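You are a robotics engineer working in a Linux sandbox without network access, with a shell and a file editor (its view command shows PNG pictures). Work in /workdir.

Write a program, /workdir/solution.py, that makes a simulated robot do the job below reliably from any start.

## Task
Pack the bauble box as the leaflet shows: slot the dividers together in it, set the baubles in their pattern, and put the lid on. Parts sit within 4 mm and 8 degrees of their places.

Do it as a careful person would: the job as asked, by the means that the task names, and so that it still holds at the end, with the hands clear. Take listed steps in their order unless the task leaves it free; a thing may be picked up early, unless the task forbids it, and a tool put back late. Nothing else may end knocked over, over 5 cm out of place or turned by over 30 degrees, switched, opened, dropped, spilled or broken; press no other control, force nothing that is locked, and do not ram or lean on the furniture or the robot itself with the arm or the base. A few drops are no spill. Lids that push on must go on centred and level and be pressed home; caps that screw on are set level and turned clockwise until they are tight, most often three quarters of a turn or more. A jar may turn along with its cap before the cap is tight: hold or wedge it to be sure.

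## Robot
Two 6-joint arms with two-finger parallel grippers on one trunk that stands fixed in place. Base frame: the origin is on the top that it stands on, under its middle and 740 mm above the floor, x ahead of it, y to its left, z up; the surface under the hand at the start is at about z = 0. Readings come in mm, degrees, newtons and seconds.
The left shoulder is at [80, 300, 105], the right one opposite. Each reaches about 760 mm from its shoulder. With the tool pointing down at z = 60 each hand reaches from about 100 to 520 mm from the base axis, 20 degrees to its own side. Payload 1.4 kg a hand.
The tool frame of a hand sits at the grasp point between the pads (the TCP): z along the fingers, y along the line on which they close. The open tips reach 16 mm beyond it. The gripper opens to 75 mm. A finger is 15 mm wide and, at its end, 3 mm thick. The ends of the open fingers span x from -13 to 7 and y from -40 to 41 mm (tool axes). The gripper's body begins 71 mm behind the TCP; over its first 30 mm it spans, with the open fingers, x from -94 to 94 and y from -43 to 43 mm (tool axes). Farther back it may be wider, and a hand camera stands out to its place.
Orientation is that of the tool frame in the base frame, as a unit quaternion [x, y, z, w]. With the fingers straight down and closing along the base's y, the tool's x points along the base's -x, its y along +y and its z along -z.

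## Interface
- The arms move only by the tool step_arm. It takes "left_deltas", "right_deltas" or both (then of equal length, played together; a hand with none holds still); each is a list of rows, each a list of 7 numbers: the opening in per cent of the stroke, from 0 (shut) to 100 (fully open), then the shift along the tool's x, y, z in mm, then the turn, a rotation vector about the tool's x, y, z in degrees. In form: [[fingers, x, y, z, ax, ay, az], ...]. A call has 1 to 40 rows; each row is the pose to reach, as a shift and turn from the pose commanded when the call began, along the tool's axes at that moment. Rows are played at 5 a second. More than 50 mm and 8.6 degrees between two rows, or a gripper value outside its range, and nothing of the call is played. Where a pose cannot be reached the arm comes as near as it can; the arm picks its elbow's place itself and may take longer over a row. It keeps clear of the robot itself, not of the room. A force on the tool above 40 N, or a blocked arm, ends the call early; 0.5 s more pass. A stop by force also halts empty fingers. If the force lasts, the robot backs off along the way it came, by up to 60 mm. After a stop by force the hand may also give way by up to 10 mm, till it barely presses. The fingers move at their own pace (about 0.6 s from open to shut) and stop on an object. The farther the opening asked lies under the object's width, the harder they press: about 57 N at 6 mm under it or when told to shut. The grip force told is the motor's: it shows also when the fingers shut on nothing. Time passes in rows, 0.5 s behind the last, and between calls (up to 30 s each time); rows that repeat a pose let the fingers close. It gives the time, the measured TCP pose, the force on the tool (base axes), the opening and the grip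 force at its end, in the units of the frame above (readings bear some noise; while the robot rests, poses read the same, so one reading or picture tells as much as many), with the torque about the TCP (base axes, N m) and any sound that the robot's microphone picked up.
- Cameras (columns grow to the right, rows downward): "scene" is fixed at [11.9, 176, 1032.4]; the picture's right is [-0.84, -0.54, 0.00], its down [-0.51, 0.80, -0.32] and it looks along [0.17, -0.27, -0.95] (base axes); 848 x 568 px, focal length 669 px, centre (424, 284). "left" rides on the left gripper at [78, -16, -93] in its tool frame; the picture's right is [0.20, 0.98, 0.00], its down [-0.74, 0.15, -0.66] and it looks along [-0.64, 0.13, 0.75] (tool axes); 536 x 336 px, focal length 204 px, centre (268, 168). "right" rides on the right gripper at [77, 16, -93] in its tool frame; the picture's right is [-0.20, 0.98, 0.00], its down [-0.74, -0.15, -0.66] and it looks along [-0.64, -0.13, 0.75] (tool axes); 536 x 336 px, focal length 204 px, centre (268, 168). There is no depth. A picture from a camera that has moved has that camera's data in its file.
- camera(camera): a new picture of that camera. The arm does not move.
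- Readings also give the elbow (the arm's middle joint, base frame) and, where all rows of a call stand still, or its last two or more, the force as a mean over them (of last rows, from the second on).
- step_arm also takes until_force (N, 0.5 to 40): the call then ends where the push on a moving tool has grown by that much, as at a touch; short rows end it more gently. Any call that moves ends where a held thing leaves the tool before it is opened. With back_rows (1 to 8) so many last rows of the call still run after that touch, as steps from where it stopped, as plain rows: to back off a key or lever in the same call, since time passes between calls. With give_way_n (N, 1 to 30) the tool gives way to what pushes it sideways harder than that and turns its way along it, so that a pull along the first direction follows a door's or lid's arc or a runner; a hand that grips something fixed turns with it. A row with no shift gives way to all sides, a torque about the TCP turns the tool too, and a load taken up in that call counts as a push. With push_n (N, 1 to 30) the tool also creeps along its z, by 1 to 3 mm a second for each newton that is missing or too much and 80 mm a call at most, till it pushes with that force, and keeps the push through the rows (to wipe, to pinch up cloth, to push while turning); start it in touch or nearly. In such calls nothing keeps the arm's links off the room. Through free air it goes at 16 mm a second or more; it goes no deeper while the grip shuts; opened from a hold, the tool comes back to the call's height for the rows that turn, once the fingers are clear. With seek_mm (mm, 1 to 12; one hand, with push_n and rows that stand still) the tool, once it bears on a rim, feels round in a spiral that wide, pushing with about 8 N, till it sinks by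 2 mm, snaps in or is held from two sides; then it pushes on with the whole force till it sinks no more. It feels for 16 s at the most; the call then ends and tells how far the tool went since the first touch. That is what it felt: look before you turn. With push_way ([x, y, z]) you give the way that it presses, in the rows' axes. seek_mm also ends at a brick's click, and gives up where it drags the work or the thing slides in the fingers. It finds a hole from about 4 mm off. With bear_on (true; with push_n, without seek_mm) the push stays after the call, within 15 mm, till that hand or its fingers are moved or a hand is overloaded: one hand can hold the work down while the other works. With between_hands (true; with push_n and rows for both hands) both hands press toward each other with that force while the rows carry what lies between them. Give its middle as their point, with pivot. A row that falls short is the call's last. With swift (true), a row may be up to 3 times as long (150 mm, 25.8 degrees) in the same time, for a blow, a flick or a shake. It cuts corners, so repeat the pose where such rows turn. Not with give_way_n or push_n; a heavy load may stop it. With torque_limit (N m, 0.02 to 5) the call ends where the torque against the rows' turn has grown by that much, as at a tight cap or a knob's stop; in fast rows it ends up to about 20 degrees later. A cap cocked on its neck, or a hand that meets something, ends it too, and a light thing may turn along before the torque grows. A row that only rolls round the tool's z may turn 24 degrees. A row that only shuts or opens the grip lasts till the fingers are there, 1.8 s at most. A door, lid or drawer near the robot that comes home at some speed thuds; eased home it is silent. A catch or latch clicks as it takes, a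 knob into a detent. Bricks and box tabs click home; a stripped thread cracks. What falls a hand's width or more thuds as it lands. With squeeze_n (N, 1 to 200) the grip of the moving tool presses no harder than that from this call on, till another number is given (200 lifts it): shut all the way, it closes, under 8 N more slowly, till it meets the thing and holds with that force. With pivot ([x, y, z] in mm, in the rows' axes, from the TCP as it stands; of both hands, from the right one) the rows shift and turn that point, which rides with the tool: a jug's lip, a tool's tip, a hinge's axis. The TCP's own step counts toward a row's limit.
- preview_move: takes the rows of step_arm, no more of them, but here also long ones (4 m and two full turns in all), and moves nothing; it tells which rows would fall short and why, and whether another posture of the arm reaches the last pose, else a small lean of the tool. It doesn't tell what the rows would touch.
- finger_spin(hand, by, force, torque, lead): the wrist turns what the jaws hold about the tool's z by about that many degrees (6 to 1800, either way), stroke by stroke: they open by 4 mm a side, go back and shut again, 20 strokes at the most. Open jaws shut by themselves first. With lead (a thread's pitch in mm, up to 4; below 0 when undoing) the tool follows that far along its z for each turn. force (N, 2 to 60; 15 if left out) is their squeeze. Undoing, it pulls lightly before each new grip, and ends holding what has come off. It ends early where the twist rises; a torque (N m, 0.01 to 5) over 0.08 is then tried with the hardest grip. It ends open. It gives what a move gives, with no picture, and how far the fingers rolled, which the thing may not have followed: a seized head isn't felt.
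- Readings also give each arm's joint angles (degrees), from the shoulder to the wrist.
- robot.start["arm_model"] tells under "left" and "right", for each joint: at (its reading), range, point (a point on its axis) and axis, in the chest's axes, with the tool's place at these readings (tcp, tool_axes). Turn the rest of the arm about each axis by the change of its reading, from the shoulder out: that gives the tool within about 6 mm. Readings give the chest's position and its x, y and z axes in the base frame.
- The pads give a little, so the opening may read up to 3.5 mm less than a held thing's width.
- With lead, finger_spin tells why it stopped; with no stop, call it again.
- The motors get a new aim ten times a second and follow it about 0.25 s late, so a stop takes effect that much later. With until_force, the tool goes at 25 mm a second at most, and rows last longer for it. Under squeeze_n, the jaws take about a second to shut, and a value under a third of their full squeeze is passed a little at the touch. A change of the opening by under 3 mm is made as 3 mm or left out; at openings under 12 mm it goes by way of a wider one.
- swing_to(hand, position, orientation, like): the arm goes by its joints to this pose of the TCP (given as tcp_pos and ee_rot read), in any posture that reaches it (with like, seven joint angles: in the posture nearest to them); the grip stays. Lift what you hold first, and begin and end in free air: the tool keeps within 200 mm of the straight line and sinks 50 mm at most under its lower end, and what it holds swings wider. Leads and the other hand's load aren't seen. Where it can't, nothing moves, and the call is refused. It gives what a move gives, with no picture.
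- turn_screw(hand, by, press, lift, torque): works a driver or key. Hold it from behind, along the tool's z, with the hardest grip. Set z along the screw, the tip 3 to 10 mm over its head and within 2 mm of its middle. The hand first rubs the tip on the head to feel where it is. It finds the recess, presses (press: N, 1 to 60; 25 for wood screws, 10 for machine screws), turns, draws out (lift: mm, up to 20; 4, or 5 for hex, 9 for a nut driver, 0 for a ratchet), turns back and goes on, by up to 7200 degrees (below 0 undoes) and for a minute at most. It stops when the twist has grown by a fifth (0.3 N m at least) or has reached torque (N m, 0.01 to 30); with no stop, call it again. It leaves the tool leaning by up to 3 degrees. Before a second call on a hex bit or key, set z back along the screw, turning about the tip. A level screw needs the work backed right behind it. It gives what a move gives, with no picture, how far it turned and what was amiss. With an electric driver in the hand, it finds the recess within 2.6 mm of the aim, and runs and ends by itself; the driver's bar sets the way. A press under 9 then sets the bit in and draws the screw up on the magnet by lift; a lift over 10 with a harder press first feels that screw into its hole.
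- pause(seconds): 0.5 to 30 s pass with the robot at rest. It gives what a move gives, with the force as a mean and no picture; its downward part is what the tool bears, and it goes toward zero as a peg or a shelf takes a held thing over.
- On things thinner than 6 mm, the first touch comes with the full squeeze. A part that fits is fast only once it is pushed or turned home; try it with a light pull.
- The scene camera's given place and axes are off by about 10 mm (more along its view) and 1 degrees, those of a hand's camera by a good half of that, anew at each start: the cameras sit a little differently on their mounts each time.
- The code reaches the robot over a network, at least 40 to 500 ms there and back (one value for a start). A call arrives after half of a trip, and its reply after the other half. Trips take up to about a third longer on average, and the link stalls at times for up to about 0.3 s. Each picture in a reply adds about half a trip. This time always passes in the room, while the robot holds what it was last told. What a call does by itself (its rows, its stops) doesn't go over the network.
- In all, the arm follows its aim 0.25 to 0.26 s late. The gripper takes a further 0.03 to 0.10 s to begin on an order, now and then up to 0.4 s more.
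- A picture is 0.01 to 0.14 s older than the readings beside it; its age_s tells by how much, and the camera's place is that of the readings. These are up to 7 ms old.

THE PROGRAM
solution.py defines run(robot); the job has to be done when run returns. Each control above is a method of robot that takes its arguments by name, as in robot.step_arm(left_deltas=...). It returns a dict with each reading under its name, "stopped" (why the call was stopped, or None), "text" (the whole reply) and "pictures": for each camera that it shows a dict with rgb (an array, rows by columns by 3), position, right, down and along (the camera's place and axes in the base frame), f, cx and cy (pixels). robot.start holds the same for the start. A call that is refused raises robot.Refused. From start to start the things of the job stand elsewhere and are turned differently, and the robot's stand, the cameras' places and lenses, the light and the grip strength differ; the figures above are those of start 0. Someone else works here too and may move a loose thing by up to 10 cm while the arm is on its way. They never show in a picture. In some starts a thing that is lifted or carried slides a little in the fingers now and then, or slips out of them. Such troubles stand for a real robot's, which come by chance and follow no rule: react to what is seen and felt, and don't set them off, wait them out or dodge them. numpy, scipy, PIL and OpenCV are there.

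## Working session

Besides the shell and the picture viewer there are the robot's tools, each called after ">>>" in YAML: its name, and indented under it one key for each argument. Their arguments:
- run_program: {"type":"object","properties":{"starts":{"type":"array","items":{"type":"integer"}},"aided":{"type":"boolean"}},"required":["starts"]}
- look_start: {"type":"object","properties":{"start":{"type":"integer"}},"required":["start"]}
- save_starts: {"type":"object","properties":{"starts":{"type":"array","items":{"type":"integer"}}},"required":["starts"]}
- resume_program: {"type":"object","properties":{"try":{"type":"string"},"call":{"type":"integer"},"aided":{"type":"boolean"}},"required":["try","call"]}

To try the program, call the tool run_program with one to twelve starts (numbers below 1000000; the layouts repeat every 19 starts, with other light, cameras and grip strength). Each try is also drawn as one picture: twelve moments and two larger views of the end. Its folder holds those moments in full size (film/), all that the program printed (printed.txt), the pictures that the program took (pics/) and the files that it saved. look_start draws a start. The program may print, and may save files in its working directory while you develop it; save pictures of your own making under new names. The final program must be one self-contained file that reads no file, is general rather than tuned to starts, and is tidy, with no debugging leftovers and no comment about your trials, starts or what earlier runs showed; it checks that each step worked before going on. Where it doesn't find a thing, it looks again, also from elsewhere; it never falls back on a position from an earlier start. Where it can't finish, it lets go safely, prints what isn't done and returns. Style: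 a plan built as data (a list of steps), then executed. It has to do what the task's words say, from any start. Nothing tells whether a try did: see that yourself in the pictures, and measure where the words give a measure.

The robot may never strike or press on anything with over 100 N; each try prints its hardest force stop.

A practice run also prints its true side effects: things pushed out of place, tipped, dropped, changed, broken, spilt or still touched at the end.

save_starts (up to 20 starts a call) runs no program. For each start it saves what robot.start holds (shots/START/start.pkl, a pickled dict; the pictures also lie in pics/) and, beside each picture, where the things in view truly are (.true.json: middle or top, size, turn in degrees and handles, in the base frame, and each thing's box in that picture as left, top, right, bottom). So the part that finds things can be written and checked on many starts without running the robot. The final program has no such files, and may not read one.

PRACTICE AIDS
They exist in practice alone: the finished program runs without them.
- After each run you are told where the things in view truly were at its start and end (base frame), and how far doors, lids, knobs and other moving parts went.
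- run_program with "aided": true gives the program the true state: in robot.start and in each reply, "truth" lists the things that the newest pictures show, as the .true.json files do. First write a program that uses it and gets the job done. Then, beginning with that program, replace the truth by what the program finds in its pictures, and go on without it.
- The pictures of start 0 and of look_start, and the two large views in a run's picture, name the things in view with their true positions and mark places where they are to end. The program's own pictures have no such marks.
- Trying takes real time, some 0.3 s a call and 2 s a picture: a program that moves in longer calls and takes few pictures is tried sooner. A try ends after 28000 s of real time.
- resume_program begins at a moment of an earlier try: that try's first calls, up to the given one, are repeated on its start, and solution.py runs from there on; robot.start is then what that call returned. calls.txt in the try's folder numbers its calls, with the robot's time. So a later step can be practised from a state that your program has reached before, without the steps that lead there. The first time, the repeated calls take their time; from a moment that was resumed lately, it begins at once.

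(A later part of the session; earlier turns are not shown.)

```bash
cd /workdir && cat build.sh && cat src/ORDER && wc -l src/*.py && ls runs | tail -8
```

```text
#!/bin/bash
# usage: build.sh [extra files...]
cd /workdir/src; cat $(cat ORDER) > /workdir/solution.py; cd /workdir
for f in "$@"; do cat $f >> solution.py; done
python3 -m py_compile solution.py && wc -l solution.py
kin.py view.py fit.py box.py tips.py calib.py bauble.py divider.py lid.py solids.py arm.py plan.py things.py world.py hands.py job.py
   252 src/arm.py
   221 src/bauble.py
    90 src/box.py
   127 src/calib.py
   131 src/dev.py
    60 src/divider.py
    41 src/exp.py
   131 src/fit.py
   226 src/hands.py
    20 src/inj.py
   219 src/job.py
   177 src/kin.py
    37 src/lid.py
    41 src/plan.py
    23 src/probe.py
    27 src/rel.py
    50 src/solids.py
   349 src/things.py
    29 src/tips.py
   133 src/view.py
   357 src/world.py
  2741 total
820_start2
909_start5
910_start13
911_start0
912_start0
913_start5
916_start5
920_start11
```

```bash
cd /workdir && cat src/job.py src/hands.py
```

```text
# The plan, and working through it.


class Step:
    """One step of the leaflet: a part, and its place in the box's frame."""

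    def __init__(self, kind, colour, where, x, y, z, yaw=0.0):
        self.kind, self.colour, self.place = kind, colour, flat_pose(x, y, z, yaw)
        self.name = f"{colour} {kind.NAME} {where}"


PLAN = [
    Step(Divider, "red", "in the first guides", 0, -LANE, BOX_FLOOR),
    Step(Divider, "red", "in the second guides", 0, LANE, BOX_FLOOR),
    Step(Divider, "green", "in the first notches", -LANE, 0, BOX_FLOOR, 90),
    Step(Divider, "green", "in the second notches", LANE, 0, BOX_FLOOR, 90),
    Step(Bauble, "silver", "in the middle", 0, 0, IN_BOX),
    Step(Bauble, "gold", "at the first side", CELLS, 0, IN_BOX),
    Step(Bauble, "gold", "at the second side", 0, CELLS, IN_BOX),
    Step(Bauble, "gold", "at the third side", -CELLS, 0, IN_BOX),
    Step(Bauble, "gold", "at the fourth side", 0, -CELLS, IN_BOX),
    Step(Bauble, "red", "in the first corner", CELLS, CELLS, IN_BOX),
    Step(Bauble, "red", "in the second corner", -CELLS, CELLS, IN_BOX),
    Step(Bauble, "red", "in the third corner", -CELLS, -CELLS, IN_BOX),
    Step(Bauble, "red", "in the fourth corner", CELLS, -CELLS, IN_BOX),
    Step(Lid, "pink", "on the box", 0, 0, LID_SEAT),
]
TRIES = 8


def choose(world, step):
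    """A loose part for a step, freshly looked at."""
    for _ in range(6):
        if not world.search(lambda: world.known(step.kind, step.colour)):
            break
        known, goal = world.known(step.kind, step.colour), apply(world.box, step.place[:3, 3])
        strays = [thing for thing in known if thing in world.strays()]
        thing = min(strays or known, key=lambda thing: 1000 * thing.failures + np.linalg.norm(thing.place - goal))
        if world.inspect(thing):
            return thing
    raise Failure(f"no {step.colour} {step.kind.NAME} is to be found")


def awkward(world, bauble, grasp):
    """Whether a bauble had better be moved into a dimple before it is taken by its cap."""
    strained = grasp is None or (grasp.cost > 15.0 and world.rest_height(bauble.place) != IN_DIMPLE)
    return not world.in_box(bauble.place) and (strained or bauble.tilt > 20.0)


def relay(world, bauble, goal):
    """Moves a bauble into an empty dimple, turning its cap up on the way; false if there is no such move."""
    others = [thing.place for thing in world.loose if thing is not bauble]
    dimples = [dimple for dimple in world.dimples if all(np.linalg.norm(dimple - place) > 30 for place in others)]
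    for grasp, dimple in plan_relay(world, bauble, goal, dimples)[:4]:
        own = np.linalg.norm(dimple - bauble.place) < 10.0
        if own or (dimple := empty_dimple(world.look_at(dimple, (170, 200, 240)), dimple)) is not None:
            pick(world, grasp)
            dimple = np.r_[grasp.origin[:2, 3], IN_DIMPLE] if own else dimple
            pose, _ = righting(world, grasp.arm, bauble, grasp.in_hand[:3, 2], dimple + 0.5 * UP)
            put_down(world, grasp, moved(pose, dimple + 0.5 * UP - apply(pose, grasp.in_hand[:3, 3])))
            return True
    return False


def fetch(world, step):
    """Gets a step's part into a hand that can also set it in its place."""
    thing = choose(world, step)
    for _ in range(4):
        goal = world.box @ step.place
        grasp = plan_grasp(world, thing, goal)
        if step.kind is Bauble and awkward(world, thing, grasp) and relay(world, thing, goal):
            if not world.inspect(thing):
                break
        elif grasp is not None:
            pick(world, grasp)
            return grasp
        else:
            break
    thing.failures += 1
    raise Failure(f"no hand can take the {step.colour} {step.kind.NAME} to its place")


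def deliver(world, step, grasp):
    """Sets a held part in its place, or back where it came from if that can't be done."""
    unconfirmed = None
    for _ in range(4):
        put = bring_over(world, grasp, step.place)
        if put is None:
            break
        aimed = world.box[:3, 3]
        if step.kind.set_in(grasp.arm, put):
            still = unconfirmed is not None and np.linalg.norm(aimed - unconfirmed) < 6.0
            if still or step.kind is not Divider or world.box_stays(grasp.look()):
                world.packed[step] = grasp.thing
                let_go(grasp)
                return step.kind.make_fast(grasp.arm, put)
            unconfirmed = aimed
        rise(grasp.arm)
    put_back(world, grasp)
    raise Failure("it doesn't go in")


def check(world, step):
    """Looks whether a part sits in its place; if it doesn't, it counts as loose again, unless it is past helping."""
    world.done.discard(step)
    thing = world.packed[step]
    thing.askew = not thing.sits(world, step.place)
    if thing.askew and not thing.past_helping():
        world.loose.append(world.packed.pop(step))
        thing.failures += 1
        raise Failure(f"the {step.name} doesn't sit right")
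    world.done.add(step)


def right_baubles(world):
    """Rolls the baubles that lean in the box back up."""
    for bauble in [thing for thing in world.loose if isinstance(thing, Bauble) and world.in_box(thing.place)]:
        for _ in range(4):
            if bauble.past_helping() or not (world.inspect(bauble) and bauble.tilt > 10.0 and roll_back(world, bauble)):
                break


def do(world, step):
    """Gets a step's part into its place and checks it. Before the box is shut, all baubles are checked again."""
    if not world.held():
        right_baubles(world)
    lodgers = [thing for thing in world.known(step.kind, step.colour)
               if world.lies_at(thing, step) and (thing.past_helping() or not thing.askew)]
    if world.held():
        deliver(world, step, world.held())
    elif lodgers and step not in world.packed:
        world.loose.remove(lodgers[0])
        world.packed[step] = lodgers[0]
    elif step not in world.packed:
        if step.kind is Lid and not world.ready_to_shut:
            for earlier in PLAN:
                if earlier.kind is Bauble:
                    check(world, earlier)
            world.ready_to_shut = True
        deliver(world, step, fetch(world, step))
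    check(world, step)


def next_step(world):
    """The first step that isn't done; but a part in the hand, or one that has fallen into the box, comes first."""
    steps = [step for step in PLAN if step not in world.done]
    for thing in [world.held().thing] if world.held() else world.strays():
        own = [step for step in steps if isinstance(thing, step.kind) and step.colour == thing.colour]
        if own and steps[0].kind is own[0].kind and steps[0] not in world.packed:
            return min(own, key=lambda step: not world.lies_at(thing, step))
    return steps[0]


def note_slip(world, grasp):
    """A part that has slipped out over its place is checked like one that was set in; any other has to be found."""
    step, thing = next_step(world), grasp.thing
    thing.lay(grasp.arm.pose @ grasp.in_hand)
    grasp.arm.held = None
    if np.linalg.norm((thing.place - apply(world.box, step.place[:3, 3]))[:2]) < 12.0:
        world.packed[step] = thing
    else:
        world.lose(thing)
        world.disturbed = True


def clear_hands(world, keep_hold=False):
    """Gets the hands up and away, and sets down what they hold unless it is to be kept."""
    for arm in world.arms.values():
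        if arm.held:
            arm.set_grip(0.0)
        if arm.held and not arm.held.holding():
            note_slip(world, arm.held)
        if not arm.held and arm.grip == 0.0:
            arm.set_grip(max(arm.opening + 6.0, 18.0))
        rise(arm)
    if world.held() and not keep_hold:
        put_back(world, world.held())
    for arm in world.arms.values():
        if not arm.held:
            world.park(arm)


def recover(world, keep_hold):
    """Goes to a safe posture, and looks for what has slipped out of the hands."""
    clear_hands(world, keep_hold)
    if world.disturbed:
        world.disturbed = False
        world.search(world.all_known)


def work(world):
    """Works through the plan; a step that fails is tried again, from a safe posture."""
    failures, in_a_row = collections.Counter(), 0
    while len(world.boards) == 2 and len(world.done) < len(PLAN) and max(failures.values(), default=0) < TRIES:
        step = next_step(world)
        try:
            if in_a_row:
                recover(world, keep_hold=in_a_row % 3 > 0)
                step = next_step(world)
            do(world, step)
            in_a_row = 0
        except (Failure, world.robot.Refused) as trouble:
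            print(f"{step.name}: {trouble}")
            failures[step], in_a_row = failures[step] + 1, in_a_row + 1


def run(robot):
    world = World(robot, PLAN)
    for stage in (World.survey, work, clear_hands):
        for _ in range(3):
            try:
                stage(world)
                break
            except (Failure, robot.Refused) as trouble:
                print(trouble)
    undone = [step.name for step in PLAN if step not in world.done or world.packed[step].askew]
    print("Not done: " + "; ".join(undone) if undone else "The box is packed.")


# Picking up and setting down.

ROUND_THE_BALL = Jaws(50.0, 46.0, 10, 30.0, 44.0)


class Grasp:
    """An arm's grasp on a part: first as planned, then as held."""

    def __init__(self, arm, thing, pose, jaws, cost):
        self.arm, self.thing, self.jaws, self.cost = arm, thing, jaws, cost
        self.in_hand, self.origin, self.width = inverse(pose) @ thing.pose, thing.pose, None

    def balls(self):
        return np.c_[apply(self.in_hand, self.thing.COVER[:, :3]), self.thing.COVER[:, 3]]

    def holding(self):
        return self.jaws.least < self.arm.opening < self.jaws.most

    def slid(self):
        """Whether the part has slid in the fingers, which then sink into it differently."""
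        return abs(self.arm.opening - self.width) > 0.15

    def look(self):
        """A picture with the part in the hand, which also tells how it sits there now."""
        view = self.arm.look()
        if not self.holding():
            raise Failure(f"{self.thing.name} has slipped out")
        self.in_hand = self.thing.in_hand(view, self.in_hand)
        view.hide(apply(view.tool @ self.in_hand, self.thing.CORNERS))
        return view


def plan_grasp(world, thing, goal):
    """The best grasp that takes a part from where it is to a goal, or None."""
    (holds, costs), grasps = thing.holds(), []
    takes, puts = (pose @ thing.SAME[:, None] @ holds for pose in (thing.pose, goal))
    jaws = thing.JAWS._replace(open=thing.JAWS.release - 2.0) if world.in_box(thing.place) else thing.JAWS
    for arm in world.arms.values():
        solids = world.beside(arm, thing)
        total = effort(arm, takes, thing.lift(thing.pose), solids, jaws.open) + costs + thing.shunned(takes)
        if np.isfinite(total.min()):
            total += effort(arm, puts, thing.lift(goal), solids, jaws.release).min(axis=0)
            grasps.append(Grasp(arm, thing, takes[np.unravel_index(np.argmin(total), total.shape)], jaws, total.min()))
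    return min((grasp for grasp in grasps if np.isfinite(grasp.cost)), key=lambda grasp: grasp.cost, default=None)


def round_the_ball(world, arm, bauble, centre, opening, depths=(9.0,)):
    """Tool poses with the fingers on both sides of a ball, so far beyond the TCP, and their costs."""
    heading, pitch, depth = grid(range(0, 360, 10), range(-45, 56, 5), depths)
    turn = hand_turn(heading, pitch)
    poses = frame(turn, centre - turn[..., 2] * depth[:, None])
    costs = effort(arm, poses, bauble.lift(frame(None, centre)), world.beside(arm, bauble), opening)
    return poses, costs + (pitch / 30) ** 2 + 2.0 * (depth - min(depths))


def righting(world, arm, bauble, caps, dimple):
    """For caps given in the tool frame, the best tool pose at a dimple and its cost, with the tilt that is left."""
    poses, costs = round_the_ball(world, arm, bauble, dimple, ROUND_THE_BALL.release)
    total = costs + 1.5 * np.degrees(np.arccos(np.clip(caps @ poses[:, 2, :3].T, -1, 1)))
    return poses[np.argmin(total, axis=-1)], total.min(axis=-1)


def plan_relay(world, bauble, goal, dimples):
    """A grasp round a bauble, and the dimple to set it into, more upright and in reach for its way to the goal."""
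    start, options, jaws = bauble.pose, [], ROUND_THE_BALL
    takes = {arm: round_the_ball(world, arm, bauble, bauble.place, jaws.open, (9.0, 13.0))
             for arm in world.arms.values()}
    for dimple in dimples:
        bauble.pose = frame(None, dimple)
        onward = plan_grasp(world, bauble, goal)
        bauble.pose = start
        for arm, (poses, costs) in takes.items():
            caps = bauble.axis @ poses[:, :3, :3]
            total = costs + righting(world, arm, bauble, caps, dimple)[1] + 300.0 * ramp(np.abs(caps[:, 1]), 0.55, 1.0)
            total += bauble.shunned(poses) + (onward.cost if onward else 100.0)
            options.append((Grasp(arm, bauble, poses[np.argmin(total)], jaws, total.min()), dimple))
    return sorted((option for option in options if np.isfinite(option[0].cost)), key=lambda option: option[0].cost)


def rise(arm):
    """Lifts a hand straight up until it is above everything, or as far as it can go."""
    balls = arm.balls(arm.opening)
    wanted = ALL_BELOW + 4.0 - (apply(arm.pose, balls[:, :3])[:, 2] - balls[:, 3]).min()
    for height in np.arange(wanted, 2.0, -6.0):
        if arm.margin(arm.chain.solve(arm.above(arm.pose, height))) > 0.0:
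            if not arm.line(arm.above(arm.pose, height), pace=10, free=False):
                raise Failure(f"the {arm.side} arm stopped: {arm.stopped}")
            return


def come_down(arm, pose, *stations):
    """Lowers the tool onto a pose, lining it up at these heights above it; false if something is in the way."""
    for height in (*stations, 0.0):
        stage = arm.above(pose, height)
        arm.line(stage, pace=9 if height else 5, free=height > 12.0)
        if arm.pose[2, 3] > stage[2, 3] + 8.0:
            return False
        arm.settle(stage, *((0.8, 2.5, 3) if height else (0.9, 1.5, 2)))
    return np.linalg.norm(arm.pose[:3, 3] - pose[:3, 3]) < 5.5


def pick(world, grasp):
    """Takes a part up, after a last look at it from just above."""
    arm, thing = grasp.arm, grasp.thing
    arm.grip = grasp.jaws.open
    world.go(arm, arm.above(thing.pose @ inverse(grasp.in_hand), thing.lift(thing.pose)))
    view = arm.look()
    if not thing.refit(world, view) and thing.missing(view, world.around(thing)):
        world.lose(thing)
        raise Failure(f"{thing.name} is gone")
    shift = thing.place - grasp.origin[:3, 3]
    if np.linalg.norm(shift) > 8.0 or angle_between(grasp.origin[:3, 2], thing.pose[:3, 2]) > 12.0:
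        raise Failure(f"{thing.name} doesn't lie as it did")
    pose = moved(grasp.origin @ inverse(grasp.in_hand), shift)
    thing.tried.append(pose)
    thing.lay(thing.pose)
    if not come_down(arm, pose, 20.0 if world.in_box(thing.place) else 14.0):
        raise Failure(f"the fingers don't get down to {thing.name}")
    arm.set_grip(0.0, squeeze_n=grasp.jaws.squeeze)
    if not grasp.holding():
        raise Failure(f"the fingers missed {thing.name}")
    grasp.origin, grasp.in_hand = thing.pose, thing.clamped(inverse(arm.pose) @ thing.pose)
    arm.held, grasp.width = grasp, arm.opening
    world.loose.remove(thing)
    thing.tried.pop()
    grasp.look()
    arm.line(arm.above(arm.pose, thing.lift(thing.pose)), pace=10, free=False)
    if not grasp.holding():
        raise Failure(f"{thing.name} has slipped out")


def roll_back(world, bauble):
    """Rolls a bauble that leans in its cell upright, with a stroke of the shut fingertips; false if out of reach."""
    heading, pitch, share = grid(range(0, 360, 10), (10, 20, 30), (1.0, 0.7, 0.45))
    way, turn = -unit(bauble.axis * [1, 1, 0]), hand_turn(heading, pitch)
    starts = frame(turn, bauble.place + 2.0 * way + (BALL - 2.5) * UP - turn @ (FINGER_END * [1, 0, 1]))
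    strokes = np.outer(share * min(0.55 * bauble.tilt, 14.0), way - 0.2 * UP)
    ends, drawbacks = np.array([starts, moved(starts, strokes)]), 5.0 * turn[..., 0] @ way + 80.0 * (1.0 - share)
    costs = {arm: effort(arm, ends, 36.0, world.beside(arm, bauble), 0.0).sum(axis=0) + drawbacks
             for arm in world.arms.values()}
    arm = min(costs, key=lambda arm: costs[arm].min())
    if not np.isfinite(costs[arm].min()):
        return False
    start, stroke, seen = starts[np.argmin(costs[arm])], strokes[np.argmin(costs[arm])], bauble.place
    arm.grip = 0.0
    world.go(arm, arm.above(start, 36.0))
    bauble.refit(world, arm.look())
    start = moved(start, bauble.place - seen)
    come_down(arm, start, 12.0)
    arm.line(moved(start, stroke), pace=2, free=False)
    bauble.lay(frame(None, world.cell(bauble.place)))
    bauble.askew = False
    rise(arm)
    return True


def bring_over(world, grasp, place):
    """Brings a held part above its place in the box, and gives the tool pose that sets it there."""
    arm, thing = grasp.arm, grasp.thing
    for _ in range(5):
        goal = world.box @ place
        puts = goal @ thing.SAME @ inverse(grasp.in_hand)
        costs = effort(arm, puts, thing.lift(goal), world.beside(arm), grasp.jaws.release)
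        if not np.isfinite(costs.min()):
            return None
        way = np.argmin(costs + 0.5 * travel(arm.joints, arm.chain.solve(puts)))
        world.go(arm, arm.above(puts[way], thing.lift(goal)))
        box = world.see_box(grasp.look())
        if box is None:
            world.look_at_box()
            continue
        goal = frame((world.box @ place)[:3, :3], apply(box, place[:3, 3]))
        put = goal @ thing.SAME[way] @ inverse(grasp.in_hand)
        if (strides([puts[way], put]) < [4.0, 8.0]).all():
            return put
    raise Failure("the box doesn't keep still under the hand")


def wiggle(arm, pose, radius):
    """Feels round in a small circle, bearing lightly on what is in the way, and goes on down to a pose."""
    middle = moved(pose, max(arm.pose[2, 3] - 5.0 - pose[2, 3], 0.0) * UP)
    arm.line(*[moved(middle, radius * rz(angle)[:, 0]) for angle in range(0, 361, 60)], pose, pace=4, free=False)


def slide_home(arm, put, free_height, stages, force, slack):
    """Lowers a part that has to find its way in; false if it stays caught above its place."""
    arm.line(arm.above(put, free_height))
    arm.settle(arm.above(put, free_height), 0.6, 2.5, 4)
    for height in stages:
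        stage = arm.above(put, height)
        arm.line(stage, pace=4, free=False)
        for radius in (1.5, 2.5, 4.0, None):
            if arm.pose[2, 3] < stage[2, 3] + 4.0:
                break
            if radius is None:
                return False
            wiggle(arm, stage, radius)
    arm.line(put, pace=4, free=False)
    return arm.press(force)[2, 3] < put[2, 3] + slack


def let_go(grasp):
    """Opens the fingers, and lets the part come to rest before they rise past it."""
    grasp.arm.set_grip(grasp.jaws.release)
    grasp.arm.held = None
    grasp.arm.robot.pause(seconds=1.0)
    rise(grasp.arm)


def put_down(world, grasp, pose):
    """Sets a held part down outside the box, with the tool at a pose."""
    arm, thing = grasp.arm, grasp.thing
    world.go(arm, arm.above(pose, thing.lift(pose @ grasp.in_hand)))
    centre = apply(pose, grasp.in_hand[:3, 3])
    grasp.look()
    pose = moved(pose, centre - apply(pose, grasp.in_hand[:3, 3]))
    thing.set_down(arm, pose)
    thing.lay(arm.pose @ grasp.in_hand)
    world.loose.append(thing)
    let_go(grasp)


def put_back(world, grasp):
    put_down(world, grasp, grasp.origin @ inverse(grasp.in_hand))
```

```bash
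cd /workdir && ./build.sh && awk 'length > 120 {print FILENAME": "FNR}' solution.py; python3 -m pyflakes solution.py 2>&1 | head; grep -nE "truth|open\(|pickle|TODO|debug|start [0-9]|run [0-9]" solution.py | head; cd tmp && timeout 550 python3 t44.py "range(0,8)" 2>&1 | tail -20
```

```text
2499 solution.py
python3.13: No module named pyflakes
0 [ 242. -104.] rL6 rL5 gR5 gR5 sR4 gR0 ~gR4 gR0 gR1 gR0 rR0 rR0 rR0 rR0 pL4 t 506 pics 88 cpu 4
1 [302. 149.] rL3 rL3 gL12 gR12 sL3 gL0 gL0 gR8 gR9 rR1 rL3 rL1 rR2 pL1 t 513 pics 83 cpu 3
2 [325. 198.] rL3 rL6 gL9 gL12 sL0 gL0 gL0 gL0 gL4 ~rR58 ~rL6 rL0 rL1 rL1 rL2 pL1 t 537 pics 94 cpu 6
3 [392.  55.] ? ? rL3 rL3 gR8 
     <green divider in the second notches: no hand can take the green divider to its place> 
     <green divider in the second notches: no hand can take the green divider to its place> 
     <green divider in the second notches: no hand can take the green divider to its place> 
     <green divider in the second notches: no hand can take the green divider to its place> 
     <green divider in the second notches: no hand can take the green divider to its place> 
     <green divider in the second notches: no hand can take the green divider to its place> 
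     <green divider in the second notches: no hand can take the green divider to its place> 
     <green divider in the second notches: no hand can take the green divider to its place> FAILED t 203 pics 26 cpu 1
4 [340. 195.] rL3 rL5 gL11 gL14 sL0 gL0 gL0 gL1 gL5 ~rL71 ~rR4 rL0 rL1 rL2 rL3 pL1 t 539 pics 94 cpu 6
5 [352.  47.] rL3 rL4 gR6 gR10 ~sR156 ~sR28 sR1 gR2 gR1 gR1 gR2 rR2 rR1 rR1 rR4 pL2 t 558 pics 93 cpu 5
6 [308. 183.] rL3 rL6 gL8 gL10 sL0 gL0 gL0 gL0 ~gL64 ~gL5 gL0 rL0 rL0 rL1 rL1 pL1 t 520 pics 93 cpu 6
7 [317. 126.] rL2 rL3 gR8 gR11 sR5 gL1 gL0 gR3 gR1 rL4 ~rR4 rL0 rR1 ~rR39 ~rR5 rL0 pL1 t 597 pics 99 cpu 9
```

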